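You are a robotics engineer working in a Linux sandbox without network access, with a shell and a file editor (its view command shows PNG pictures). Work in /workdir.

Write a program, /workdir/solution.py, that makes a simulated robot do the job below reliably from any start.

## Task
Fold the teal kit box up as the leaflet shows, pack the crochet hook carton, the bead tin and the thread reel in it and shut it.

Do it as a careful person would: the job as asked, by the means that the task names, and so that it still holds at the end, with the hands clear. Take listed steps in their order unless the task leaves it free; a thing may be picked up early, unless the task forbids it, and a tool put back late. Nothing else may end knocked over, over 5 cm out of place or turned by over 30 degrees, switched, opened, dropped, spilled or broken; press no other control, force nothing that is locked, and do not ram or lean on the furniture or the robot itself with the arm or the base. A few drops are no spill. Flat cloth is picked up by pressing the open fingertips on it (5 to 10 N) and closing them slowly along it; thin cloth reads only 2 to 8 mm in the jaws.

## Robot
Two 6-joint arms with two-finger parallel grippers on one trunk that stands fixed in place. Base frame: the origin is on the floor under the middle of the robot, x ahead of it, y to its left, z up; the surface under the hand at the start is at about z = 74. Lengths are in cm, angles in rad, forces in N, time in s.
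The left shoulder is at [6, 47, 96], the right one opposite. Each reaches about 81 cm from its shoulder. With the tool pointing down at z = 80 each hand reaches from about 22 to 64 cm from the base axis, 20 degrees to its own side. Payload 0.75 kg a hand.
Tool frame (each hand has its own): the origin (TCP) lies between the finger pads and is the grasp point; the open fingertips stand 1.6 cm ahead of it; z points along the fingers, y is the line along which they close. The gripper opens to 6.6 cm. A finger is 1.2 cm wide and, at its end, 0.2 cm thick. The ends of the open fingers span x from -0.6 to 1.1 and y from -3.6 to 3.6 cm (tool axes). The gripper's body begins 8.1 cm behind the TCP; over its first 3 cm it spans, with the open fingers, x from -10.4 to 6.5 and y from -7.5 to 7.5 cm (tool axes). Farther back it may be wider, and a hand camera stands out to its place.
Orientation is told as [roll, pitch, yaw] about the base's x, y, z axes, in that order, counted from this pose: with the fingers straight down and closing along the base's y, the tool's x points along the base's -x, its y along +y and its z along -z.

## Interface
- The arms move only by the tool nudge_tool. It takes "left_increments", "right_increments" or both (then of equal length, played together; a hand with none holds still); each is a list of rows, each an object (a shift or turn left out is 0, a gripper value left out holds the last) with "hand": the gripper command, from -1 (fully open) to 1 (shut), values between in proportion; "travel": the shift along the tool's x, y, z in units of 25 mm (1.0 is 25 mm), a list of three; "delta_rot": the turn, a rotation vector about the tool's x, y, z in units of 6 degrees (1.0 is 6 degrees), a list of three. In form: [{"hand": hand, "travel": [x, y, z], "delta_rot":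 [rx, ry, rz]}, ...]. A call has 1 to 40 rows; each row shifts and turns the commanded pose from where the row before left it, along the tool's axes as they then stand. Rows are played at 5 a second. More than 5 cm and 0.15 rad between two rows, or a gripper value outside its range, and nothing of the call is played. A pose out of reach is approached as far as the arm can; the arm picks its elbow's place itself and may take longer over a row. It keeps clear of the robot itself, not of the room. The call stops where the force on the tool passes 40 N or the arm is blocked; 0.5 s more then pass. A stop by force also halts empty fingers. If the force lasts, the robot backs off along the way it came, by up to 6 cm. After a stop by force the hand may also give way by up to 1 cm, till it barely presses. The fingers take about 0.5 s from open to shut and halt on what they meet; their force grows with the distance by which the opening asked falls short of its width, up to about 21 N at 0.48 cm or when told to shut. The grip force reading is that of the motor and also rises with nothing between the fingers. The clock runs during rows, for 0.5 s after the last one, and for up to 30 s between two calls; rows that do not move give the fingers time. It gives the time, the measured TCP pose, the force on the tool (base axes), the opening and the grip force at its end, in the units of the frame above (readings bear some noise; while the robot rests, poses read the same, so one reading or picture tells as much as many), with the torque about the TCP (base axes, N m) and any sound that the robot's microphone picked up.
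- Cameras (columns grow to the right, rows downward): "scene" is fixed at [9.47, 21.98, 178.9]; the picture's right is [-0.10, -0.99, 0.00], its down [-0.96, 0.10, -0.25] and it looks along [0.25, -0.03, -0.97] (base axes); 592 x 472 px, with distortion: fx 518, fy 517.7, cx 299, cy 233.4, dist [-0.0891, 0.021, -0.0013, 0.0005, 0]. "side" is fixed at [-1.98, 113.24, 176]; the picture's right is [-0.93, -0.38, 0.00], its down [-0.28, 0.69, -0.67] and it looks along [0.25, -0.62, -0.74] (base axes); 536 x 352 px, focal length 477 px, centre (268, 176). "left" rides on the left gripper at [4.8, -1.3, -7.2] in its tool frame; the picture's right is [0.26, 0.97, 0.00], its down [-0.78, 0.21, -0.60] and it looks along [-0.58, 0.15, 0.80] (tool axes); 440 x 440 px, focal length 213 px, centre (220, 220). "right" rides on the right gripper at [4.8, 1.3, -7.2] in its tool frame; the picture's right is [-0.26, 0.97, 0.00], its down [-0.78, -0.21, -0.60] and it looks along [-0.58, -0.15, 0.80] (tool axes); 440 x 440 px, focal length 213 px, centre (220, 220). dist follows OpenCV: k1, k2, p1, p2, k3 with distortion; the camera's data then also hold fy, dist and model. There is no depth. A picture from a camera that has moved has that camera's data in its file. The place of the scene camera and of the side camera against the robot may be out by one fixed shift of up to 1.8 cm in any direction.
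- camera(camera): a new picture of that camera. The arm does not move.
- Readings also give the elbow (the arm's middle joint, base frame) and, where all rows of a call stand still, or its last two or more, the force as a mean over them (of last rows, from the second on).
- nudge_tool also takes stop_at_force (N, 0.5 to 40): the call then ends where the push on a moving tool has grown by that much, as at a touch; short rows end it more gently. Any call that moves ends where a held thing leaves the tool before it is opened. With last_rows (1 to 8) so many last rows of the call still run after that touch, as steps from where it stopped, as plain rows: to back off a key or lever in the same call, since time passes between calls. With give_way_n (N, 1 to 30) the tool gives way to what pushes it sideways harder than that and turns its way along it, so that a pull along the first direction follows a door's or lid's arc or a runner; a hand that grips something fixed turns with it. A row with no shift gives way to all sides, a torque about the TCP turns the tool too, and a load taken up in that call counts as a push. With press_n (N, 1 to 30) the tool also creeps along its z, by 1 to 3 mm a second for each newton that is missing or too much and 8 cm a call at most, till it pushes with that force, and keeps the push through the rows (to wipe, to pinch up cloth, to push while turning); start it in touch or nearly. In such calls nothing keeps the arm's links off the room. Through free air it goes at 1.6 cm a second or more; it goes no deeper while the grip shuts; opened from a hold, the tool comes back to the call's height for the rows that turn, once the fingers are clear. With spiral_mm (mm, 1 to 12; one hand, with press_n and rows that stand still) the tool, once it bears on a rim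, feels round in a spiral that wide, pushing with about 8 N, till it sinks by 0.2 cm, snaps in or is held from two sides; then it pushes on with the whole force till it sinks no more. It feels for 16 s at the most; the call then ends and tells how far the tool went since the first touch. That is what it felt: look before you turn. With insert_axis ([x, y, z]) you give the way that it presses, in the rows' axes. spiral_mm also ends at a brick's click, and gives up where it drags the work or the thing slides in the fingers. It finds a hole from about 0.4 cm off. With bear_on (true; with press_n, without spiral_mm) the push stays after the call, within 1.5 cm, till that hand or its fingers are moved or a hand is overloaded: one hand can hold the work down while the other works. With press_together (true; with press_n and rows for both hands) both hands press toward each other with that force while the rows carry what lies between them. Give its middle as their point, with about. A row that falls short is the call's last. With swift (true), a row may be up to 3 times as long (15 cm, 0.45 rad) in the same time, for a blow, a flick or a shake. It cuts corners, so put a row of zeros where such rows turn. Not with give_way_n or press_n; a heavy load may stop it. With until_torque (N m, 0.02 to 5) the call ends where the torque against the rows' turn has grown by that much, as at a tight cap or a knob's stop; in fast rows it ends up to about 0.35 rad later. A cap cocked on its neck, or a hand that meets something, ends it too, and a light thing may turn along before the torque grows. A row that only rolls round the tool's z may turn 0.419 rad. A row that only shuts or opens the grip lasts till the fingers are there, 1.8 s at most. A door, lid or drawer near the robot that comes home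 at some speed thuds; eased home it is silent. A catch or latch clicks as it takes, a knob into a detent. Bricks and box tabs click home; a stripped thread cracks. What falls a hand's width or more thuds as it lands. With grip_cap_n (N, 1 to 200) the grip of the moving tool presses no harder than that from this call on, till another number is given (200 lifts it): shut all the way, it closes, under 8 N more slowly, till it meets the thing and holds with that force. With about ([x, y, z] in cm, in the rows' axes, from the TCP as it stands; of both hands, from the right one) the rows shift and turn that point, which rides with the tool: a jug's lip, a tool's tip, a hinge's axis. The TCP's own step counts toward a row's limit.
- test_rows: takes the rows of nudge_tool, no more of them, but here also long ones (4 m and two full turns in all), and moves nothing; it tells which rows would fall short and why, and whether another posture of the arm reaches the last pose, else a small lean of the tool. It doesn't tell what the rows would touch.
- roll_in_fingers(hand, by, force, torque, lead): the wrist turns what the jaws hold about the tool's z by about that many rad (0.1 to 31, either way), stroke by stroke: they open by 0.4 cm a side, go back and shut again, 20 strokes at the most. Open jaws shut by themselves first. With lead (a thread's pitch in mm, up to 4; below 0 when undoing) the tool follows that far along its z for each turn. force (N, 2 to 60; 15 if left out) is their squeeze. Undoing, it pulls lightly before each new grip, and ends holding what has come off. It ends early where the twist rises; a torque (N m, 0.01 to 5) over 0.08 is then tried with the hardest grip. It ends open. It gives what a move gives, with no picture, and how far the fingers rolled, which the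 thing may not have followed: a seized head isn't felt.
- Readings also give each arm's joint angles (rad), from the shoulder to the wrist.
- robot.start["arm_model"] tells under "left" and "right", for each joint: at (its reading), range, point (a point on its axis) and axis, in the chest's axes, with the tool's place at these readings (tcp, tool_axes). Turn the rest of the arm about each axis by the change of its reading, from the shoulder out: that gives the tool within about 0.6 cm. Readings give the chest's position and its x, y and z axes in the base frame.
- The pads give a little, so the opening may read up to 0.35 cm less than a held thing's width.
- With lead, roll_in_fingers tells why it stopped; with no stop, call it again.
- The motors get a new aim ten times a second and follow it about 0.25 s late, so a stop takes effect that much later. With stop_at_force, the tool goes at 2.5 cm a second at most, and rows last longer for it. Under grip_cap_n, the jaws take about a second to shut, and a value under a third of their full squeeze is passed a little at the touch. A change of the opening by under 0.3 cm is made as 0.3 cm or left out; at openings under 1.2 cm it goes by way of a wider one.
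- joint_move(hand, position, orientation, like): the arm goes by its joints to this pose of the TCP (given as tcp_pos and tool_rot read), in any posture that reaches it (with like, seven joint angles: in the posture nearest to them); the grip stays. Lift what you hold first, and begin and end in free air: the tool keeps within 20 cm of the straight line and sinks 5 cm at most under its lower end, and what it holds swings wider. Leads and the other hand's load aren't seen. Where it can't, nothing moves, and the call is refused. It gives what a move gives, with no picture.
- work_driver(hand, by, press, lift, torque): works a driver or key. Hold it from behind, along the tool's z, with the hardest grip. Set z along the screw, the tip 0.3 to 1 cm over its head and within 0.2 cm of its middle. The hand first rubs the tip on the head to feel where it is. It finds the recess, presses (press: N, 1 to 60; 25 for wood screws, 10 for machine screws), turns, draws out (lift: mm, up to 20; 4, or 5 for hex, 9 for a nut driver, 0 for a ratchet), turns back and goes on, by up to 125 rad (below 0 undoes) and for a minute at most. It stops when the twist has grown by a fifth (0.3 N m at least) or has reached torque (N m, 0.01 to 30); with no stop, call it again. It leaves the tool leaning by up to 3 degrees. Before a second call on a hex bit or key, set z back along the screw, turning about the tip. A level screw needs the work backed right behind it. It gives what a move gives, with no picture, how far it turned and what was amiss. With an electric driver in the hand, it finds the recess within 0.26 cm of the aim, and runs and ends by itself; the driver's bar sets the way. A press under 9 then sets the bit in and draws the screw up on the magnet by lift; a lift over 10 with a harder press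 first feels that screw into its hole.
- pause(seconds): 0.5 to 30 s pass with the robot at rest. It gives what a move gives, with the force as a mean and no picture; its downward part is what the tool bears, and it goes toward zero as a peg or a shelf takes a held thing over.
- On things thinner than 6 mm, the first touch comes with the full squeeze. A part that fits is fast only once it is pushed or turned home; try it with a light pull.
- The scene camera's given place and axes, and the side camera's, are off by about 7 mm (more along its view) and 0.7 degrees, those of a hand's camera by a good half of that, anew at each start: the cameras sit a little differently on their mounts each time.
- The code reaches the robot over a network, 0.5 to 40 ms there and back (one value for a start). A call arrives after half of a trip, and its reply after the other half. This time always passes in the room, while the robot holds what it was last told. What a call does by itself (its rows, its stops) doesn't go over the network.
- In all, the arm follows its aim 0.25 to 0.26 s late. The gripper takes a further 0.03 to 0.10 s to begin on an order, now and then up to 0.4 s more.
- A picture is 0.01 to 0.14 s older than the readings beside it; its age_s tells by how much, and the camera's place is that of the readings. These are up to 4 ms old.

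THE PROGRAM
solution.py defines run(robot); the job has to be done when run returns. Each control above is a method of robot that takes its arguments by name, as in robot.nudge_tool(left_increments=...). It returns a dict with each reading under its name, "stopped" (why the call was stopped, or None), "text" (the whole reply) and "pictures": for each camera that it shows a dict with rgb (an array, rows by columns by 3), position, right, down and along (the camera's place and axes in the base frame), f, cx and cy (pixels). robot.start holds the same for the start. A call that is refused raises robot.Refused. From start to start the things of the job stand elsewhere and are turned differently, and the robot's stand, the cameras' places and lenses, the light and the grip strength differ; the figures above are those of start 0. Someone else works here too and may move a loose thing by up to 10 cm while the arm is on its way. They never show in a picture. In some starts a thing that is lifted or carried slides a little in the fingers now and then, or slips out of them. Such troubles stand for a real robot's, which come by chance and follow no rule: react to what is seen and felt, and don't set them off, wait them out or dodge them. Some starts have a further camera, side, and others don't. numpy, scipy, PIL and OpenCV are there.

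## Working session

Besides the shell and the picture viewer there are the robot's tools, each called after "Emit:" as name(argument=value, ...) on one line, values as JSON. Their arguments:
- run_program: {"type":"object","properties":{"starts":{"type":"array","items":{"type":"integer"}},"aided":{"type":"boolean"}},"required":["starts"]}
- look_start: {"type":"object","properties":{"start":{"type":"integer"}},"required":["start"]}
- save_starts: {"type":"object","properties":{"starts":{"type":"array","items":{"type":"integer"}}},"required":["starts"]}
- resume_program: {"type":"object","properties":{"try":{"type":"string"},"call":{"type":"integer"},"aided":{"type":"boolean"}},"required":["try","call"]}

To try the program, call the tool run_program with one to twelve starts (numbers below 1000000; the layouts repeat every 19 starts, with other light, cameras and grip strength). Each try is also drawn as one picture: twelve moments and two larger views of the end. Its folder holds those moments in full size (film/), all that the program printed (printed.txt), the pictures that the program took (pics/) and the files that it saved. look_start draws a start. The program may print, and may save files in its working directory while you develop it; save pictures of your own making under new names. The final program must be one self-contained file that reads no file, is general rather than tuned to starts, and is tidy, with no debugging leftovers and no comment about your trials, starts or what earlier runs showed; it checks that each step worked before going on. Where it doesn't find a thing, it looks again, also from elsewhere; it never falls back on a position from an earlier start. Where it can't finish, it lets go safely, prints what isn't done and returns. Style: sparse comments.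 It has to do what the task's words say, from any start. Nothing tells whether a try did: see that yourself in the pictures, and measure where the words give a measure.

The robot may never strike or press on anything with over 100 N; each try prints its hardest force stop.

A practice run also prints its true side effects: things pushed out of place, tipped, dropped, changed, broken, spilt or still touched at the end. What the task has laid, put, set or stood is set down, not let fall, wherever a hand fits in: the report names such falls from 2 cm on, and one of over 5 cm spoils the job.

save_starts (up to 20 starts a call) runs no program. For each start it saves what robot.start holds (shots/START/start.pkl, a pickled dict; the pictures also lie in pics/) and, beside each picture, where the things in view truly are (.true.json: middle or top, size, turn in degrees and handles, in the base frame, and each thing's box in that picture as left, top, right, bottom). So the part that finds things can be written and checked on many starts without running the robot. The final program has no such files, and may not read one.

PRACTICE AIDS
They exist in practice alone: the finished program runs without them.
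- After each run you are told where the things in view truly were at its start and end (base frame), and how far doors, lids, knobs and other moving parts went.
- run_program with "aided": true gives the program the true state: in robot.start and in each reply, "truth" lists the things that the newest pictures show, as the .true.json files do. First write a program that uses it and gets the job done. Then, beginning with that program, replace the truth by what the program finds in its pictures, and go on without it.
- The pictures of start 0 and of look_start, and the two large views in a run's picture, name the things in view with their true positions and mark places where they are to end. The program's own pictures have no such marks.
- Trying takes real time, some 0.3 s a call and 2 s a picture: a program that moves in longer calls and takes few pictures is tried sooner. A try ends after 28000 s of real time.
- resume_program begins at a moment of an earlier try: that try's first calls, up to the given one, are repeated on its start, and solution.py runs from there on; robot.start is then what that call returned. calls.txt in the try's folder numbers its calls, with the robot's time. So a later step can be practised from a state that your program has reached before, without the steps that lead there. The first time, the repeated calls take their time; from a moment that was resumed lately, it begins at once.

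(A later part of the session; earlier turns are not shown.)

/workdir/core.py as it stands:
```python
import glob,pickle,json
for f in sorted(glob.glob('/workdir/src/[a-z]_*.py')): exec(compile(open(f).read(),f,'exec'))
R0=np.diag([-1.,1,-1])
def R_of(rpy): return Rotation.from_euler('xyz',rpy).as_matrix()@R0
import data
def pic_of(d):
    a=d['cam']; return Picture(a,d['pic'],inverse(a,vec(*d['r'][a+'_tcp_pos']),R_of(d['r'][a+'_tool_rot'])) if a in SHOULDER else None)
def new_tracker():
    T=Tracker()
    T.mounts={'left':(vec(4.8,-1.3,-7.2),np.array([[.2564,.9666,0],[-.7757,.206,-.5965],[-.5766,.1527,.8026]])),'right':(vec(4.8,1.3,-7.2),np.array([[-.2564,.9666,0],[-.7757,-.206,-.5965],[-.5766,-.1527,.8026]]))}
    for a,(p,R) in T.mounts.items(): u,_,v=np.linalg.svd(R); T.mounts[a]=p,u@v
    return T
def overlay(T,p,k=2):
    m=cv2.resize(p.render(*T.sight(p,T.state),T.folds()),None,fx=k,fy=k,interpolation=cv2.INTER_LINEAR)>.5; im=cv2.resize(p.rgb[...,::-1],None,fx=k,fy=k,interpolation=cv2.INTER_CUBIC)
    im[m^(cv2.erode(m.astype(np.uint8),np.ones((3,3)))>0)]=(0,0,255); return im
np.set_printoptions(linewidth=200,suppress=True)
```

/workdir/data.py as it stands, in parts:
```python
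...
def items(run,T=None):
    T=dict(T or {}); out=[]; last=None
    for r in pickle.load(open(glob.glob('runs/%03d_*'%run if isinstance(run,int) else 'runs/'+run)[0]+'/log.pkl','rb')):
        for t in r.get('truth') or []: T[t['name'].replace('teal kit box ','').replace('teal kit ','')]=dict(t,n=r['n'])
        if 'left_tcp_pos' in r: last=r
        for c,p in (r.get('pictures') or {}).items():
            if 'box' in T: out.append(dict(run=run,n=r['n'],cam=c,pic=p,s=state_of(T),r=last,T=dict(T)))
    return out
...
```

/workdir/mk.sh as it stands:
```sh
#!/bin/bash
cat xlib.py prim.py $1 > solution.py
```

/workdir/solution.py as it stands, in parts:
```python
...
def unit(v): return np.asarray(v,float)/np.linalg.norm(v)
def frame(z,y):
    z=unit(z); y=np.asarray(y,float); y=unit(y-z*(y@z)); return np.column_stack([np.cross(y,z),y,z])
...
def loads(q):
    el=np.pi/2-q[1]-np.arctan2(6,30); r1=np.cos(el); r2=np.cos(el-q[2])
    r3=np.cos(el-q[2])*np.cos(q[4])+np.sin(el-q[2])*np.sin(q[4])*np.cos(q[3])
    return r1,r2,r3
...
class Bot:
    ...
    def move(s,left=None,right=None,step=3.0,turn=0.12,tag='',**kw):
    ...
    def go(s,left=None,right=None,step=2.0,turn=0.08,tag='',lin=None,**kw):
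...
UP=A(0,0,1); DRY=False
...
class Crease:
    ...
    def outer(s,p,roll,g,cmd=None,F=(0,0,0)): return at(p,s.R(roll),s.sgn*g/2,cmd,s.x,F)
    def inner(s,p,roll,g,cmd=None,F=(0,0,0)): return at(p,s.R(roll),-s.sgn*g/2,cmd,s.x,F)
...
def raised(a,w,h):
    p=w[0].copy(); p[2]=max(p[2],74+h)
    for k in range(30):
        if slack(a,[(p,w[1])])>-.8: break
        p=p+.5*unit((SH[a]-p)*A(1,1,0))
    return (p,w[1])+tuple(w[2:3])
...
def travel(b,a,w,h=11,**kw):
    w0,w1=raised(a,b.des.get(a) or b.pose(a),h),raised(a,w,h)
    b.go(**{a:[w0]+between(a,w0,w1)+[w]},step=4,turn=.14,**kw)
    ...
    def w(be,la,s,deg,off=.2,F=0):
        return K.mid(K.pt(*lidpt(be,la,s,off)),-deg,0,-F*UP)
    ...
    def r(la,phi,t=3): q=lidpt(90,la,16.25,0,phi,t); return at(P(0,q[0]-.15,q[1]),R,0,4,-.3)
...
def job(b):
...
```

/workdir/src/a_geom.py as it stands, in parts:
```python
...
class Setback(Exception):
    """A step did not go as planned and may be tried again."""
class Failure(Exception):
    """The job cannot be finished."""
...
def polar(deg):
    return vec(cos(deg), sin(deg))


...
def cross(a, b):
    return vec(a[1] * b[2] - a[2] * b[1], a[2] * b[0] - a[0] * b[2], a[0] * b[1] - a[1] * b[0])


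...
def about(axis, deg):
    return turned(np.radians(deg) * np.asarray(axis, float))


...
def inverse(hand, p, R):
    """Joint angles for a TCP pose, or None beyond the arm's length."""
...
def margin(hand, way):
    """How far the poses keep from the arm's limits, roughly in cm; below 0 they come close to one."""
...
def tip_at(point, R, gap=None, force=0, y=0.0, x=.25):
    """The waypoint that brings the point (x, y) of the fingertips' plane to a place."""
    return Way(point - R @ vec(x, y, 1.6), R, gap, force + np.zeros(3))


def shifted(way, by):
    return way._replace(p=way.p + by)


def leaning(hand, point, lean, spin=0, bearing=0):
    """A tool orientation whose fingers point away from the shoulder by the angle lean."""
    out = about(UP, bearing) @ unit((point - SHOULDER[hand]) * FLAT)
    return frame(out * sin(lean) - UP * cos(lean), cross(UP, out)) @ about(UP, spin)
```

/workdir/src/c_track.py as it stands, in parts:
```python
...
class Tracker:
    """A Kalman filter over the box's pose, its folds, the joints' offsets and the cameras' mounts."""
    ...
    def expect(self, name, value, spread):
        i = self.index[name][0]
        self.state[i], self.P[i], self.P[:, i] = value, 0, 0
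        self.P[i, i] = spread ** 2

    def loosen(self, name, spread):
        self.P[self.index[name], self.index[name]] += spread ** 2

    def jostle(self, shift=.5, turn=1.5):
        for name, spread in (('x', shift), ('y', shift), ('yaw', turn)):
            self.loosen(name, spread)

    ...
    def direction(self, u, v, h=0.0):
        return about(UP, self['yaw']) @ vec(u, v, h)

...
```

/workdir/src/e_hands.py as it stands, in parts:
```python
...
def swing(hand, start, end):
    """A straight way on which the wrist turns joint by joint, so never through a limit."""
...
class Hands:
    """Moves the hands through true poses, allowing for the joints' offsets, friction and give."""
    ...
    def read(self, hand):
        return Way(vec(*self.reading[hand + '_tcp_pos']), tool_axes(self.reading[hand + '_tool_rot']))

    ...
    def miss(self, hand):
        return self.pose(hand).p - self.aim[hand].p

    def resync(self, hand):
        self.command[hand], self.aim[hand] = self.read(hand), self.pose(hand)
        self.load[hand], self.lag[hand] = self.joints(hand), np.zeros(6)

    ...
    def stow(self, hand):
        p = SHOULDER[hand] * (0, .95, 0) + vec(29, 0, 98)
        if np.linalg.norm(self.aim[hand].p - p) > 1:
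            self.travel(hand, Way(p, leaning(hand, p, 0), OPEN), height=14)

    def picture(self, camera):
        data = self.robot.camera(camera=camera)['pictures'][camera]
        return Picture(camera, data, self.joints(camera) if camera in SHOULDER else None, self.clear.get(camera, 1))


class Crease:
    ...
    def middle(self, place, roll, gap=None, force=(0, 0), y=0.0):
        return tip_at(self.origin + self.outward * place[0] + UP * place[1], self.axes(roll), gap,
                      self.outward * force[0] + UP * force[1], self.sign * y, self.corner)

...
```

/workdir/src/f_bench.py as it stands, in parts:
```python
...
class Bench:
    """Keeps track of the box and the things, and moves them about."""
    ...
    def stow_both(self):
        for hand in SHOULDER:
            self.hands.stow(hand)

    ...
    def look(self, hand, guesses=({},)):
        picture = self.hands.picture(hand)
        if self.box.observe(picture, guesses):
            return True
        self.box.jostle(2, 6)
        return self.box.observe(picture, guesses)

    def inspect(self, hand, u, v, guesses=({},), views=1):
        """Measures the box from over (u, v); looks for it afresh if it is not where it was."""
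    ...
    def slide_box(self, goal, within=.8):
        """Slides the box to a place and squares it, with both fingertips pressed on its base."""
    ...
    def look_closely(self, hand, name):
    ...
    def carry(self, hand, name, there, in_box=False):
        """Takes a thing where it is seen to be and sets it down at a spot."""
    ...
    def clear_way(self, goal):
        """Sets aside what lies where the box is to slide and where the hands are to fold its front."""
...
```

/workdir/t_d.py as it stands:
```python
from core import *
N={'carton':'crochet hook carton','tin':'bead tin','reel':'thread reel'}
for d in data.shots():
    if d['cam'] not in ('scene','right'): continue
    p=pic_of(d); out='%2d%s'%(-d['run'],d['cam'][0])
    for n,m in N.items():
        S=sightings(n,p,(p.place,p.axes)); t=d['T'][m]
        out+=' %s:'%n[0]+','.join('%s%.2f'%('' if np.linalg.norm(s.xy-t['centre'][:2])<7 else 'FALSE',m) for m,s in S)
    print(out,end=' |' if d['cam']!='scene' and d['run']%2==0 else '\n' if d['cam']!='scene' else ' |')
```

```bash
cd /workdir; python3 t_d.py | grep -o "[ctr]:[^ ]*FALSE[^ ]*"
cat > src/g_fold.py <<'E'
# ---------------------------------------------------------------- folding

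# A point of the crease, the way the flap lies from it, its length, and how far inside a finger may stand.
Flap = namedtuple('Flap', 'u v outward length depth')
FLAPS = {'near side': Flap(-8.6, 1, (-1, 0), 5.4, 4.3), 'far side': Flap(8.6, 2, (1, 0), 5.4, 4.3),
         'near wing': Flap(-8.25, 23.5, (-1, 0), 4.75, 3.8), 'far wing': Flap(8.25, 23.5, (1, 0), 4.75, 3.8),
         'inner': Flap(-2, -14.1, (0, -1), 5.5, 4.3), 'flap': Flap(0, 30.1, (0, 1), 4.65, 3.8)}
END = {-1: 'near', 1: 'far'}


def on_front(wall, bend, along, off=0.0, facing=0.0):
    """A place on the inner wall, seen from the front crease, for given angles of the front and the inner wall."""
    slope = wall + bend
    return (vec(0, .075) + 5.41 * polar(wall) + .49 * polar(wall + bend / 2) + along * polar(slope)
            + .075 * polar(slope - 90) - off * polar(max(slope, facing)))


def on_lid(wall, lid, along, off=0.0, flap=0.0, down=0.0):
    """A place (v, h) on the lid or, down from its end, on its flap."""
    return (vec(8.45, .075) + 5.4 * polar(wall) + along * polar(wall + lid) + off * polar(wall + lid - 90)
            + down * polar(wall + lid + flap))


class Folder(Bench):
    """Creases the card. It springs back by about 40 %, so every fold is overbent and then measured."""

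    def angle(self, name):
        return self.box[name] + (self.box['top'] if name == 'inner' else 0)

    def crease(self, name):
        flap = FLAPS[name]

        def reach(crease):
            return margin('left', [crease.inner((-d, 0), roll, span) for d, span in ((.5, OPEN), (4.5, 1))
                                   for roll in (-3, 20, 30, 38, 45)])

        creases = [Crease('left', self.box.point(flap.u, flap.v), self.box.direction(*flap.outward), pitch)
                   for pitch in (0, 10, 15, 20, 25, 30, 35)]
        return next((crease for crease in creases if reach(crease) > 0), max(creases, key=reach))

    def land(self, crease, depth, roll, over, force):
        """Stands the inner fingertip on the card, depth inside the crease. Returns where it is aimed."""
        hands, place = self.hands, vec(-depth, CARD)
        hands.travel('left', crease.inner(place + (0, over + 1.5), roll, OPEN), crease.inner(place + (0, over), roll, OPEN), height=8)
        place[0] -= crease.tip(hands, -1)[0] + depth
        touch = place + (0, .2 * (roll < 0))
        hands.move('left', crease.inner(touch + (0, .5), roll, OPEN), crease.inner(touch, roll, OPEN),
                   crease.inner(touch, roll, OPEN, force), step=1)
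        return place

    def skim(self, crease, place, roll, force):
        """Rolls the hand till the outer fingertip, which stood on the table, only just clears it."""
        hands = self.hands
        table = max(crease.tip(hands, 1)[1], crease.tip(hands, -1)[1] - .25)
        roll += max(0, -2 - crease.roll(hands))
        for n in range(10):
            clearance = crease.tip(hands, 1)[1] - table
            if n and .008 < clearance < .05:
                break
            roll += .4 if clearance <= .008 else -max(.25, 6 * clearance)
            hands.move('left', crease.inner(place, roll, OPEN, force))
        return roll

    def squeeze(self, crease, place, roll, force, least, cap):
        hands = self.hands
        while hands.gap('left') > least + .3:
            gap = max(least, hands.gap('left') - 1.5)
            spans = np.linspace(hands.gap('left'), gap, 5)[1:]
            hands.move('left', *[crease.inner(place, roll, span, force) for span in spans], cap=cap)
            if hands.gap('left') > gap + .3:
                break

    def let_spring(self, crease, place, roll, force):
        gap = self.hands.gap('left')
        way = [crease.inner(place, roll + (2 - roll) * k * k, min(OPEN, gap + (OPEN - gap) * 1.3 * k), force * (1 - k))
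               for k in np.linspace(0, 1, 10)[1:]]
        self.hands.move('left', *way, crease.inner(place + (0, 7), 2, OPEN), step=3, turn=7.4, cap=200)

    def lever_up(self, name):
        """Takes the flap between a fingertip inside the crease and one at its edge, and rolls the hand inward."""
        hands, flap, crease, rest = self.hands, FLAPS[name], self.crease(name), max(0, self.angle(name))
        flat, force = rest < 10, vec(0, -17)
        depth = min(OPEN - flap.length * cos(rest) - (.55 if rest < 30 else .7), flap.depth)
        roll = -3 if flat else .5
        place = self.land(crease, depth, roll, flap.length * sin(rest) + 1.2, force)
        if flat:
            roll = self.skim(crease, place, roll, force)
        if rest < 20:
            span, force = flap.length * cos(rest) + depth, force - (1, 0)
            hands.move('left', *[crease.inner(place, roll, s, force, s - span + .8) for s in ((OPEN + span) / 2, span)], cap=7)
        else:
            self.squeeze(crease, place, roll, force, depth + .4, 8)
        gap = hands.gap('left')
        edge_on = gap > depth + 1.2
        rolls = roll + vec(1.5, 3.5, 6, 9, 12, 16, 20, 25, 30, 35, 40, 45) if flat else np.linspace(roll, 45, 10)[1:]
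        way = [crease.inner(place, r, gap if edge_on else depth * cos(r) + .4, force * (1 - r / 150), edge_on) for r in rolls]
        hands.move('left', *way, turn=7, cap=7 if edge_on else 12)
        if not flat:
            self.squeeze(crease, place, rolls[-1], .7 * force, .3, 7 if edge_on else 14)
        self.let_spring(crease, place, rolls[-1], .7 * force)

    def overbend(self, name, gap):
        """Presses a standing flap nearly flat onto the inner finger and holds it there."""
        crease, depth, force = self.crease(name), FLAPS[name].depth, vec(0, -16)
        place = self.land(crease, depth, 1, 6.2, force)
        way = [crease.inner(place, roll, depth * cos(roll) + .4, force) for roll in np.linspace(1, 42, 10)]
        way += [crease.inner(place, 42, span, force) for span in [*np.linspace(way[-1].gap, gap, 5)] + [gap] * 8]
        self.hands.move('left', *way, turn=7)
        self.let_spring(crease, place, 42, force)

    def fold_flap(self, name, least, gap=1.6):
        """Works a flap up till it rests at the least angle or more."""
        box, flap = self.box, FLAPS[name]
        self.hands.stow('right')
        box.jostle()
        self.inspect('left', .6 * flap.u, flap.v)
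        for _ in range(14):
            rest = self.angle(name)
            if rest >= least:
                return
            if flap.depth + flap.length * cos(rest) < OPEN - .6:
                self.overbend(name, gap)
                gap = max(gap - .25, .6)
            else:
                self.lever_up(name)
            box.jostle(.3, 1)
            box.expect(name, box[name] + 10, 30 if rest < 60 else 8)
            box.loosen('top', 4 * (name == 'inner'))
            for ear in PANELS:
                box.loosen(ear, 8) if PANELS[ear].parent == name else None
            guesses = [{name: box[name] + more} for more in ((-10, 10, 35) if rest < 60 else (0,))]
            if not self.look('left', guesses) or box[name] > 60 or box.spread(name) > 4:
                self.inspect('left', .6 * flap.u, flap.v, guesses)
        raise Setback(f'the {name} does not stay up')

    def hold_down(self, u, v, lean, spin=0, bearing=0):
        point = self.box.point(u, v, CARD)
        touch = tip_at(point, leaning('left', point, lean, spin, bearing), 0, x=0)
        self.hands.travel('left', shifted(touch, 1.2 * UP))
        self.hands.move('left', touch, touch._replace(force=-18 * UP), step=.7)

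    def let_up(self, hand):
        touch = self.hands.aim[hand]._replace(force=np.zeros(3))
        self.hands.move(hand, touch, shifted(touch, 8 * UP))

    def twist_ear(self, end):
        """Pinches a front ear from above and turns it in, far enough to rest square to its side."""
        box, hands, side, name = self.box, self.hands, END[end] + ' side', END[end] + ' front ear'
        outward, ahead, hinge = box.direction(end, 0), box.direction(0, -1), box.point(8.6 * end, -8.3, .08)

        def pose(wall, fold, flip, lean, gap=None):
            upward, inward = outward * cos(wall) + UP * sin(wall), UP * cos(wall) - outward * sin(wall)
            along = ahead * cos(fold) + inward * sin(fold)
            point = hinge + 3.5 * upward + 3.8 * along
            slant = np.tan(np.radians(lean)) * (along @ unit((SHOULDER['right'] - point) * FLAT))
            return tip_at(point, frame(-upward - slant * along, flip * cross(upward, along)), gap)

        def turn(*grip):
            return [pose(86, fold, *grip) for fold in np.linspace(box[name], 162, 14)]

        def ease(grip):
            joints = [inverse('right', way.p, way.R) for way in turn(*grip)]
            if any(q is None for q in joints) or np.abs(np.diff([q[5] for q in joints])).max() > 2:
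                return -99
            return min(0, margin('right', turn(*grip))) - .01 * grip[1] - .01 * max(abs(q[5]) for q in joints)

        grip = max(((flip, lean) for flip in (1, -1) for lean in (0, 10, 20)), key=ease)
        astride = pose(box[side], box[name], *grip, 4)
        hands.travel('right', shifted(astride, 3.5 * UP))
        hands.move('right', astride)
        hands.move('right', astride._replace(gap=0))
        hands.move('right', *turn(*grip), *turn(*grip)[-1:] * 6, turn=7.4)
        free = pose(86, 88, *grip, 2.5)
        hands.move('right', *[pose(86, fold, *grip) for fold in np.linspace(162, 95, 5)], free, free, shifted(free, 5 * UP), turn=7.4)

    def fold_front_ears(self):
        box = self.box
        self.hands.stow('right')
        self.hold_down(0, 21, 20)
        box.jostle()
        self.inspect('right', 0, -8)
        for end in (-1, 1):
            name = END[end] + ' front ear'
            for _ in range(4):
                if box[name] > 76:
                    break
                self.twist_ear(end)
                box.jostle(.3, 1)
                box.loosen(END[end] + ' side', 4)
                box.expect(name, 80, 25)
                self.inspect('right', 4 * end, -8, [{name: 80}, {name: 35}])
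            else:
                raise Setback(f'the {name} does not stay in')
        self.hands.stow('right')
        self.let_up('left')

    def roll_front_over(self):
        """One finger raises the front wall while the other bends the inner wall over the ears and down."""
        box, hands = self.box, self.hands
        crease, bend = Crease('right', box.point(4.5, -8.45), box.direction(0, -1)), self.angle('inner')

        def under(wall, bend, roll, span, back=0):
            out, h = on_front(wall, bend, 5.25, 1.7, 113 + roll)
            return crease.inner((out + .15 + back, max(h, .35)), roll, span)

        def astride(wall, bend, low):
            place = on_front(wall, bend, 3.55) + (.15, .2)
            across = vec(.1 + low * cos(wall), low) - place
            return crease.inner(place, np.degrees(np.arctan2(across[1], across[0])), np.hypot(*across))

        start = under(box['front'], bend, -40, 0, 1.5)
        hands.travel('right', shifted(start, 2 * UP))
        hands.move('right', start, under(box['front'], bend, -40, 0), under(7, bend + 14, -40, 0), under(14, bend + 22, -40, 0),
                   under(27, bend + 25, -42, 1.5), under(40, bend + 28, -45, 4), step=.7)
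        hands.move('right', under(55, bend + 30, -48, 4.6), under(68, 63, -50, 4.8), under(74, 67, -46, 4.8),
                   astride(80, 78, 4.2), step=.7)
        hands.move('right', astride(82, 95, 4), astride(83, 110, 3.9), astride(84, 125, 3.7), step=.7)
        hands.move('right', astride(86, 138, 3.2), astride(88, 150, 2.7), crease.outer((.15, 2), 0, 1.9), step=.7)
        hands.move('right', *[crease.outer((.1, 2), 0, span) for span in (1.4, .9, .6, .6)])
        hands.move('right', *[hands.aim['right']._replace(gap=0)] * 3, cap=12)

    def press_home(self):
        """Presses the top of the front wall down till the tabs click into their slots."""
        box, hands = self.box, self.hands
        fingers = unit(box.direction(.84, -.27, -1))
        top = tip_at(box.point(-5.5, -8.1, 5.85), frame(fingers, cross(fingers, box.direction(0, 1))), 0)
        touch = hands.aim['left']._replace(force=np.zeros(3))
        up, near = shifted(touch, box.direction(-5, 2, 7)), shifted(top, box.direction(-2, 3, 3))
        hands.move('left', touch, up, *swing('left', up, near), shifted(top, 2 * UP), shifted(top, UP), turn=7.4)
        top = shifted(top, -hands.miss('left') * FLAT)
        hands.move('left', top, step=.5)
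        for force in (10, 16, 22, 27):
            if 'click' in hands.heard or not hands.move('left', top._replace(force=-force * UP), tries=1):
                break
        hands.move('left', top, shifted(top, 4 * UP))

    def fold_front(self):
        box, hands = self.box, self.hands
        hands.stow('right')
        self.hold_down(-2, 6, 30, 180, -38)
        hands.heard = ''
        self.roll_front_over()
        self.press_home()
        pinch = hands.aim['right']._replace(gap=3)
        hands.move('right', pinch, pinch, pinch, shifted(pinch, 7 * UP), cap=200)
        hands.stow('left')
        if 'click' not in hands.heard:
            raise Failure('the inner wall has not locked')
        for name, value in (('front', 90), ('top', 93), ('inner', 87), ('near side', 90), ('far side', 90),
                            ('near front ear', 90), ('far front ear', 90)):
            box.expect(name, value, .5)
        box.jostle(1, 3)
        self.inspect('right', 0, 0, views=2)

    def from_outside(self):
        return frame(self.box.direction(0, sin(58), -cos(58)), self.box.direction(-1, 0))

    def bear_on_front(self):
        """Leans on the top of the front wall with the flanks of the right fingers."""
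        box, R = self.box, self.from_outside()
        touch = Way(box.point(0, -8.2, 5.55) - R @ vec(1.35, 0, .2), R, 4)
        self.hands.travel('right', shifted(touch, box.direction(0, -.7, 2)))
        self.hands.move('right', shifted(touch, box.direction(0, -.7)), touch._replace(force=box.direction(0, 5, -14)), step=.5)

    def leave_front(self):
        touch = self.hands.aim['right']._replace(force=np.zeros(3))
        self.hands.move('right', touch, shifted(touch, .8 * UP), shifted(touch, self.box.direction(0, -4.5, 1.5)))

    def sweep_ear(self, end):
        """Pushes a back ear round with the shut fingers."""
        box, hands = self.box, self.hands
        R = leaning('left', box.point(6 * end, 8), 12)

        def at(fold, h=3.2):
            return tip_at(box.point(end * (8.6 - 4 * sin(fold)), 8.22 + 4 * cos(fold), h), R, 0)

        first = box[END[end] + ' back ear'] - 28
        hands.travel('left', at(first, 7))
        hands.move('left', *map(at, np.linspace(first, 147, 12)), *[at(147)] * 10, *map(at, np.linspace(147, 65, 5)), at(65, 8))

    def fold_back_ears(self):
        box = self.box
        self.hands.stow('left')
        self.bear_on_front()
        box.jostle()
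        self.inspect('left', 0, 9)
        for end in (1, -1):
            name = END[end] + ' back ear'
            for _ in range(4):
                if box[name] > 80:
                    break
                self.sweep_ear(end)
                box.jostle(.3, 1)
                box.expect(name, 88, 25)
                self.inspect('left', 4 * end, 9, [{name: 88}, {name: 40}])
            else:
                raise Setback(f'the {name} does not stay in')
        self.leave_front()

    def crease_back(self):
        """Raises the lid by its flap so that the back wall keeps a bend."""
        box, hands = self.box, self.hands
        hands.stow('left')
        self.bear_on_front()
        box.jostle()
        self.inspect('left', 0, 22)
        crease = Crease('left', box.point(0, 0), box.direction(0, 1), 20)

        def at(wall, gap=None):
            return crease.middle(on_lid(wall, 0, 16.25, 0, box['flap'], 2.6), min(.8 * wall, 42), gap)

        hands.travel('left', shifted(at(0, 3.5), 4 * UP))
        hands.move('left', at(0))
        hands.move('left', at(0, 0), cap=14)
        hands.move('left', *map(at, np.linspace(0, 65, 8)), *[at(65)] * 6, *map(at, np.linspace(65, 20, 4)))
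        hands.move('left', at(20, 4), at(20, 4), shifted(at(20, 4), 6 * UP), cap=200)
        self.leave_front()
        box.jostle()
        box.expect('back', 15, 10)
        box.expect('lid', 2, 6)
        box.loosen('flap', 5)
        self.inspect('left', 0, 20, views=2)

    def bring_lid_over(self):
        """Gets under the lid and carries it over till its wings have entered the box."""
        box = self.box
        crease = Crease('left', box.point(0, 0), box.direction(0, 1))

        def behind(wall, lid, along, lean=55):
            return crease.middle(on_lid(wall, lid, along, .2), -lean, 0)

        self.hands.travel('left', behind(5, 0, 21, 42))
        self.hands.move('left', behind(5, 0, 17, 42), behind(10, 0, 15.3, 44), behind(25, 0, 15.3, 48), behind(40, 8, 15),
                        behind(52, 18, 14.5), behind(65, 28, 13), behind(75, 32, 11.5), behind(84, 36, 10.5),
                        behind(90, 43, 9.6), behind(90, 50, 9.3), behind(90, 57, 8.9), step=1.2)

    def tuck_flap(self):
        """Lowers the lid while the right fingertips steer its flap in behind the front wall."""
        box, hands = self.box, self.hands
        crease = Crease('left', box.point(0, 0), box.direction(0, 1))

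        def lid_at(lid):
            return crease.middle((1, 5.55 + 7.45 * cos(lid) / sin(lid)), -55, 0)

        def flap_at(lid, flap, down=2.9):
            v, h = on_lid(90, lid, 16.25, 0, flap, down)
            return tip_at(box.point(0, v - .15, h), self.from_outside(), 4, x=-.3)

        hands.move('left', lid_at(60), lid_at(63), step=.5)
        self.leave_front()
        hands.move('right', flap_at(68, 25, 5.5))
        hands.move('left', lid_at(68), step=.5)
        box.jostle(1, 2)
        for name, value, spread in (('back', 90, 1), ('lid', 66, 4), ('flap', 81, 5)):
            box.expect(name, value, spread)
        self.look('right')
        hands.move('right', *[flap_at(68, flap) for flap in (50, 70, 90, 112)], step=.7)
        hands.go({'left': [lid_at(lid) for lid in (71, 74, 77, 80)],
                  'right': [flap_at(71, 112), flap_at(74, 112, 2.8), flap_at(77, 110, 2.4), flap_at(80, 106, 1.8)]})
        hands.move('right', flap_at(80, 20, 3), flap_at(70, 10, 7))
        hands.move('left', lid_at(85), lid_at(90), step=.5)
        hands.move('left', lid_at(80), shifted(lid_at(80), box.direction(0, 4, 9)))

    def shut(self):
        box = self.box
        self.hands.stow('left')
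        self.bear_on_front()
        box.jostle()
        self.inspect('left', 0, 15)
        self.bring_lid_over()
        self.tuck_flap()
        self.hands.stow('left')
        box.jostle(1, 2)
        for name, value, spread in (('back', 89, 2), ('lid', 85, 15), ('flap', 88, 3)):
            box.expect(name, value, spread)
        self.inspect('right', 0, -4, [{'lid': 90}, {'lid': 63}], views=2)


E
cat > src/h_job.py <<'E'
# ---------------------------------------------------------------- the job

PACKED = {'tin': (-3.8, -1.9), 'reel': (3.8, -2.1), 'carton': (0, 4)}


class Job(Folder):
    def make_room(self):
        self.clear_way(FOLDING_PLACE)

    def fold_near_side(self):
        self.slide_box(vec(np.clip(self.box['x'], FOLDING_PLACE[0], 45), FOLDING_PLACE[1]), 1.2)
        self.fold_flap('near side', 86)

    def fold_far_side(self):
        self.slide_box(FOLDING_PLACE, 1.2)
        self.fold_flap('far side', 86)

    def crease_inner_wall(self):
        self.slide_box(FOLDING_PLACE, 1.5)
        self.fold_flap('inner', 20)

    def bring_to_right_hand(self):
        self.clear_way(PACKING_PLACE)
        self.slide_box(PACKING_PLACE)

    def fold_wings(self):
        self.hands.stow('left')
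        self.slide_box(PACKING_PLACE, 1.8)
        for name in ('near wing', 'far wing'):
            self.fold_flap(name, 86, 1.3)

    def fold_lid_flap(self):
        self.fold_flap('flap', 76, 1.6)

    def pack(self):
        box = self.box
        self.hands.stow('left')
        for name, place in PACKED.items():
            for _ in range(4):
                goal = Spot(box.point(*place)[:2], box['yaw'])
                if np.linalg.norm(self.things[name].xy - goal.xy) < .8:
                    break
                self.carry('right', name, goal, in_box=True)
                self.look_closely('right', name)

    STEPS = (('find the blank', Bench.calibrate), ('make room', make_room), ('fold the near side', fold_near_side),
             ('fold the far side', fold_far_side), ('crease the inner wall', crease_inner_wall),
             ('move the box', bring_to_right_hand), ('fold the front ears', Folder.fold_front_ears),
             ('lock the front wall', Folder.fold_front), ('fold the back ears', Folder.fold_back_ears),
             ('fold the wings', fold_wings), ('fold the flap', fold_lid_flap), ('raise the back wall', Folder.crease_back),
             ('pack the things', pack), ('shut the lid', Folder.shut))

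    def let_go(self):
        """Opens both hands where they are and lifts them clear."""
        hands = self.hands
        hands.pressing.clear()
        for hand in SHOULDER:
            try:
                here = hands.pose(hand)._replace(gap=min(OPEN, hands.gap(hand) + 1.5))
                hands.move(hand, here, here, raised(hand, here, 10), cap=200)
            except (Setback, hands.robot.Refused):
                hands.resync(hand)

    def attempt(self, step):
        for tries_left in (2, 1, 0):
            try:
                return step(self)
            except (Setback, self.hands.robot.Refused) as trouble:
                if not tries_left:
                    raise Failure(trouble)
                self.let_go()

    def work(self, first=0):
        for n, (_, step) in list(enumerate(self.STEPS))[first:]:
            try:
                self.attempt(step)
            except Failure as trouble:
                print(f'Stopped, as {trouble}. Not done: {", ".join(name for name, _ in self.STEPS[n:])}.')
                self.let_go()
                break
        try:
            self.stow_both()
        except (Setback, self.hands.robot.Refused) as trouble:
            print(f'The hands are not stowed: {trouble}.')


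def run(robot):
    Job(robot).work()
E
cat > dev.py <<'E'


# ================================================================ dev layer
import pickle, traceback, glob, time
DEV = dict(resume=None, first=0, last=99, verbose=0)
#OPTS
NAMES={'left side':'near side','right side':'far side','left front ear':'near front ear','right front ear':'far front ear','left back ear':'near back ear','right back ear':'far back ear','front wall':'front','wall top':'top','inner wall':'inner','back wall':'back','lid':'lid','lid flap':'flap','left lid wing':'near wing','right lid wing':'far wing','crochet hook carton':'carton','bead tin':'tin','thread reel':'reel','box':'box'}
def short(k): return {'flap':'fl','front':'fw','back':'bw','inner':'iw'}.get(k) or ''.join(w[0] for w in k.split())
class Spy:
    def __init__(s,robot): s.r=robot; s.start=robot.start; s.Refused=robot.Refused; s.n=0; s.log=[]; s.T={}; s.text=[]; s.job=None; s.tag=''; s.take(robot.start)
    def take(s,r):
        for t in r.get('truth') or []:
            k=t['name'].replace('teal kit box ','').replace('teal kit ','')
            if k in NAMES: s.T[NAMES[k]]=dict(t,n=s.n)
        e=dict(r,n=s.n,tag=s.tag); e.pop('pictures',None); s.log.append(e)
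    def say(s,*a): s.text.append('%3d '%s.n+' '.join(map(str,a)))
    def angles(s,fresh=False):
        if 'box' not in s.T: return ''
        b=s.T['box']; return ' '.join('%s=%.0f'%(short(k),s.T[k]['now']) for k in FOLDS if k in s.T and abs(s.T[k]['now'])>.5 and (not fresh or s.T[k]['n']==s.n))+' box %s %s t%s'%(b['centre'],b['yaw'],b['tilt'])
    def nudge_tool(s,**k):
        s.n+=1
        try: r=s.r.nudge_tool(**k)
        except s.Refused as e: s.say('REFUSED',e); raise
        s.take(r); H=s.job.hands; keep=H.reading; H.reading=r; out=''
        for a in SHOULDER:
            if a+'_increments' in k:
                tip=about(UP,-s.job.box['yaw'])@(H.tip(a)-s.job.box.point(0,0)); out+=' %s%d (%.2f %.2f %.2f) g%.2f/%.0f F%s'%(a[0].upper(),len(k[a+'_increments']),*tip,r[a+'_finger_gap'],r[a+'_gripper_force'],np.round(r[a+'_contact_force']).astype(int).tolist())
        H.reading=keep
        extra=[l[:110] for l in r['text'].split('\n') if not l.startswith(('left_','right_','chest','time_s','left joints','right joints','stops so far'))]
        s.say('  .',s.tag,out,s.angles(1),*(['>>']+extra if extra else [])); return r
    def camera(s,camera):
        s.n+=1; r=s.r.camera(camera=camera); s.take(r)
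        s.log[-1].update(camera=camera,data={k:v for k,v in r['pictures'][camera].items() if k!='rgb'},state=s.job.box.state.copy(),P=s.job.box.P.copy(),joints=s.job.hands.joints(camera) if camera in SHOULDER else None); return r
    def pause(s,seconds): s.n+=1; r=s.r.pause(seconds=seconds); s.take(r); return r
def traced(cls,name):
    f=getattr(cls,name)
    def g(self,*a,**k):
        old=SPY.tag; SPY.tag=name
        if name not in ('travel','stow'): SPY.say(name,*[np.round(x,1).tolist() if isinstance(x,np.ndarray) else x for x in a if isinstance(x,(str,int,float,np.ndarray,Spot))])
        try: return f(self,*a,**k)
        except Setback as e:
            if not getattr(e,'said',0): SPY.say('SETBACK',name,e); e.said=1; SPY.trouble.append('%d %s: %s'%(SPY.n,name,e))
            raise
        finally: SPY.tag=old
    setattr(cls,name,g)
for c,names in ((Hands,'travel'),(Bench,'slide_box carry find_things'),(Folder,'lever_up overbend twist_ear roll_front_over press_home sweep_ear bear_on_front hold_down bring_lid_over tuck_flap')):
    for n in names.split():
        if hasattr(c,n): traced(c,n)
_observe=Tracker.observe
def observe(self,picture,guesses=({},)):
    loose=[k for k in FOLDS if self.spread(k)>2]; ok=_observe(self,picture,guesses); T=SPY.T
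    e='' if 'box' not in T else 'd(%.2f %.2f %.1f) '%(self['x']-T['box']['centre'][0],self['y']-T['box']['centre'][1],self['yaw']-T['box']['yaw'])
    SPY.say('  SEE' if ok else '  BLIND',picture.camera[0],'q%.2f %.2f %.0f'%self.quality,'(%.1f %.1f %.0f)'%(self['x'],self['y'],self['yaw']),e+' '.join('%s %.0f~%.0f%s'%(short(k),self[k],self.spread(k),'[%.0f]'%T[k]['now'] if k in T else '') for k in loose)); return ok
Tracker.observe=observe
_note=Bench.note_things
def note(self,picture,names=KINDS,*a):
    shown=_note(self,picture,names,*a); SPY.say('  THINGS',picture.camera[0],*['%s %s h%.0f %s'%(n,self.things[n].xy.round(1),self.things[n].heading,(self.things[n].xy-SPY.T[n]['centre'][:2]).round(1) if n in SPY.T else '') if n in shown else n+' UNSEEN' for n in names]); return shown
Bench.note_things=note
_attempt=Job.attempt
def attempt(self,step):
    k=[s for _,s in self.STEPS].index(step); H=self.hands; H.robot=None
    SPY.marks[k]=SPY.n,pickle.dumps((self.box.state,self.box.P,self.box.mounts,{n:tuple(s) for n,s in self.things.items()},{a:tuple(w) for a,w in H.command.items()},{a:tuple(w) for a,w in H.aim.items()},H.load,H.lag,H.clear,{k:v for k,v in H.reading.items() if k!='pictures'},SPY.T)); H.robot=SPY
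    if k>DEV['last']: raise KeyboardInterrupt
    SPY.say('==',k,self.STEPS[k][0]); n=SPY.n
    try: return _attempt(self,step)
    finally: SPY.say('-- calls',SPY.n-n,SPY.angles()); SPY.summary.append('%d@%d'%(k,n))
Job.attempt=attempt
def run(robot):
    global SPY
    SPY=Spy(robot); SPY.marks={}; SPY.summary=[]; SPY.trouble=[]; job=SPY.job=Job.__new__(Job); t0=time.time()
    if DEV['resume']:
        H=job.hands=Hands.__new__(Hands); B=job.box=Tracker(); H.robot,H.tracker,H.pressing,H.heard=SPY,B,{},''
        SPY.n,blob=pickle.load(open(glob.glob('/workdir/runs/%s/marks.pkl'%DEV['resume'])[0],'rb'))[DEV['first']]
        B.state,B.P,B.mounts,things,cmd,aim,H.load,H.lag,H.clear,H.reading,SPY.T=pickle.loads(blob)
        job.things={n:Spot(*s) for n,s in things.items()}; H.command={a:Way(*w) for a,w in cmd.items()}; H.aim={a:Way(*w) for a,w in aim.items()}
    else: job.__init__(SPY)
    try: job.work(DEV['first'])
    except KeyboardInterrupt: pass
    except Exception: print(traceback.format_exc()[-900:])
    finally:
        open('trace.txt','w').write('\n'.join(SPY.text)+'\n'); pickle.dump(SPY.log,open('log.pkl','wb')); pickle.dump(SPY.marks,open('marks.pkl','wb'))
        print(' '.join(SPY.summary),'calls',SPY.n,'%.0fs'%(time.time()-t0)); print('; '.join(SPY.trouble)[:500]); print(SPY.angles())
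E
cat > mk.py <<'E'
#!/usr/bin/env python3
"""./mk.py final | ./mk.py [last=K] [resume=RUN first=K] [extra=file.py]"""
import sys,glob,pickle
src=''.join(open(f).read().rstrip('\n')+'\n\n\n' for f in sorted(glob.glob('/workdir/src/[a-z]_*.py'))).rstrip('\n')+'\n'
if sys.argv[1:]!=['final']:
    o=dict(a.split('=') for a in sys.argv[1:]); extra=open(o.pop('extra')).read() if 'extra' in o else ''
    o={k:int(v) if v.isdigit() and k!='resume' else v for k,v in o.items()}
    src+=open('/workdir/dev.py').read().replace('#OPTS','DEV.update(%r)'%o)+extra
    if 'resume' in o: print('resume at call',pickle.load(open(glob.glob('/workdir/runs/%s/marks.pkl'%o['resume'])[0],'rb'))[o['first']][0])
compile(src,'solution.py','exec'); open('/workdir/solution.py','w').write(src); print(src.count('\n'),'lines')
E
chmod +x mk.py; ./mk.py last=4; python3 -m pyflakes solution.py 2>/dev/null | head
```

```text
c:0.09,0.13,FALSE0.41
c:0.08,0.10,FALSE0.19
c:0.04,0.07,FALSE0.38
c:0.02,0.03,FALSE0.30
1568 lines
```

Emit:
run_program(starts=[4], aided=true)

```text
start 4: the program ran to its end; ended at 344 s after 183 calls; force stops 0; side effects: none; picture: runs/049_start4/film.png
truly, at the start (base frame, cm): teal kit box middle [43.5, 23.8, 74.1], turned -20.0 degrees; crochet hook carton middle [39.6, -14.7, 74.8], turned 4.0 degrees; teal kit box inside top [43.6, 23.9, 74.2], turned -20.0 degrees; bead tin middle [33.0, -0.7, 74.9], turned -108.0 degrees; thread reel middle [46.8, -2.3, 74.9], turned -85.0 degrees; teal kit box back wall middle [47.3, 34.3, 74.1], turned to -0.0 degrees (shut 90.0, open 0.0); teal kit box left back ear middle [36.7, 38.1, 74.1], turned to 0.0 degrees (shut 90.0, open 0.0); teal kit box lid middle [51.0, 44.5, 74.1], turned to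 0.0 degrees (shut 90.0, open 0.0); teal kit box right back ear middle [57.9, 30.4, 74.1], turned to 0.0 degrees (shut 90.0, open 0.0); teal kit box left side middle [32.9, 27.7, 74.1], turned to -0.0 degrees (shut 90.0, open 0.0); teal kit box left lid wing middle [41.4, 48.4, 74.1], turned to 0.0 degrees (shut 90.0, open 0.0); teal kit box right side middle [54.2, 20.0, 74.1], turned to -0.0 degrees (shut 90.0, open 0.0); teal kit box right lid wing middle [60.9, 41.3, 74.1], turned to 0.0 degrees (shut 90.0, open 0.0); teal kit box front wall middle [39.7, 13.3, 74.1], turned to -0.0 degrees (shut 90.0, open 0.0); teal kit box lid flap middle [54.5, 54.2, 74.1], turned to 0.0 degrees (shut 90.0, open 0.0); teal kit box left front ear middle [29.1, 17.2, 74.1], turned to -0.0 degrees (shut 90.0, open 0.0)
truly, at the end (base frame, cm): teal kit box middle [40.3, 20.2, 74.1], turned -11.0 degrees; crochet hook carton middle [50.9, -14.7, 74.8], turned 90.0 degrees; teal kit box inside top [40.3, 20.3, 74.2], turned -11.0 degrees; bead tin middle [32.8, -23.3, 74.9], turned -124.0 degrees; thread reel middle [51.1, -2.5, 74.9], turned -95.0 degrees; teal kit box left lid wing middle [34.5, 44.1, 74.1], turned to 0.1 degrees (shut 90.0, open 0.0); teal kit box left back ear middle [31.4, 33.3, 74.1], turned to 0.2 degrees (shut 90.0, open 0.0); teal kit box lid middle [44.6, 41.7, 74.1], turned to -0.0 degrees (shut 90.0, open 0.0); teal kit box lid flap middle [46.7, 51.9, 74.1], turned to 0.0 degrees (shut 90.0, open 0.0); teal kit box back wall middle [42.5, 31.1, 74.1], turned to -0.0 degrees (shut 90.0, open 0.0); teal kit box left side middle [29.2, 22.4, 74.1], turned to 0.2 degrees (shut 90.0, open 0.0); teal kit box right lid wing middle [54.9, 40.0, 74.1],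 turned to 0.1 degrees (shut 90.0, open 0.0); small bead cup middle [49.0, -63.5, 75.3], turned -90.0 degrees; teal kit box right back ear middle [53.5, 28.9, 74.1], turned to 0.2 degrees (shut 90.0, open 0.0); cone seat middle [45.0, -73.0, 75.1], turned -90.0 degrees; teal kit box left front ear middle [27.1, 11.5, 74.1], turned to 0.2 degrees (shut 90.0, open 0.0)
truly, parts that move: teal kit box back wall turns from 90 (shut) to 0 (open) degrees: -0 at the start, -0 to 0.1 on the way, -0 at the end; teal kit box left back ear turns from 90 (shut) to 0 (open) degrees: 0 at the start, 0 to 0.2 on the way, 0.2 at the end; teal kit box lid turns from 90 (shut) to 0 (open) degrees: 0 at the start, -0.1 to 0 on the way, -0 at the end; teal kit box right back ear turns from 90 (shut) to 0 (open) degrees: 0 at the start, 0 to 0.2 on the way, 0.2 at the end; teal kit box left side turns from 90 (shut) to 0 (open) degrees: -0 at the start, -0 to 0.2 on the way, 0.2 at the end; teal kit box left lid wing turns from 90 (shut) to 0 (open) degrees: 0 at the start, 0 to 0.1 on the way, 0.1 at the end; teal kit box right side turns from 90 (shut) to 0 (open) degrees: -0 at the start, -0 to 0.2 on the way, 0.2 at the end; teal kit box right lid wing turns from 90 (shut) to 0 (open) degrees: 0 at the start, 0 to 0.1 on the way, 0.1 at the end
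Stopped, as the box does not slide to its place. Not done: fold the near side, fold the far side, crease the inner wall, move the box, fold the front ears, lock the front wall, fold the back ears, fold the wings, fold the flap, raise the back wall, pack the things, shut the lid.
0@0 1@37 2@66 calls 183 581s
103 slide_box: the box does not slide to its place; 141 slide_box: the box does not slide to its place; 180 slide_box: the box does not slide to its place
 box [40.3, 20.2, 74.1] -11.0 t0
```

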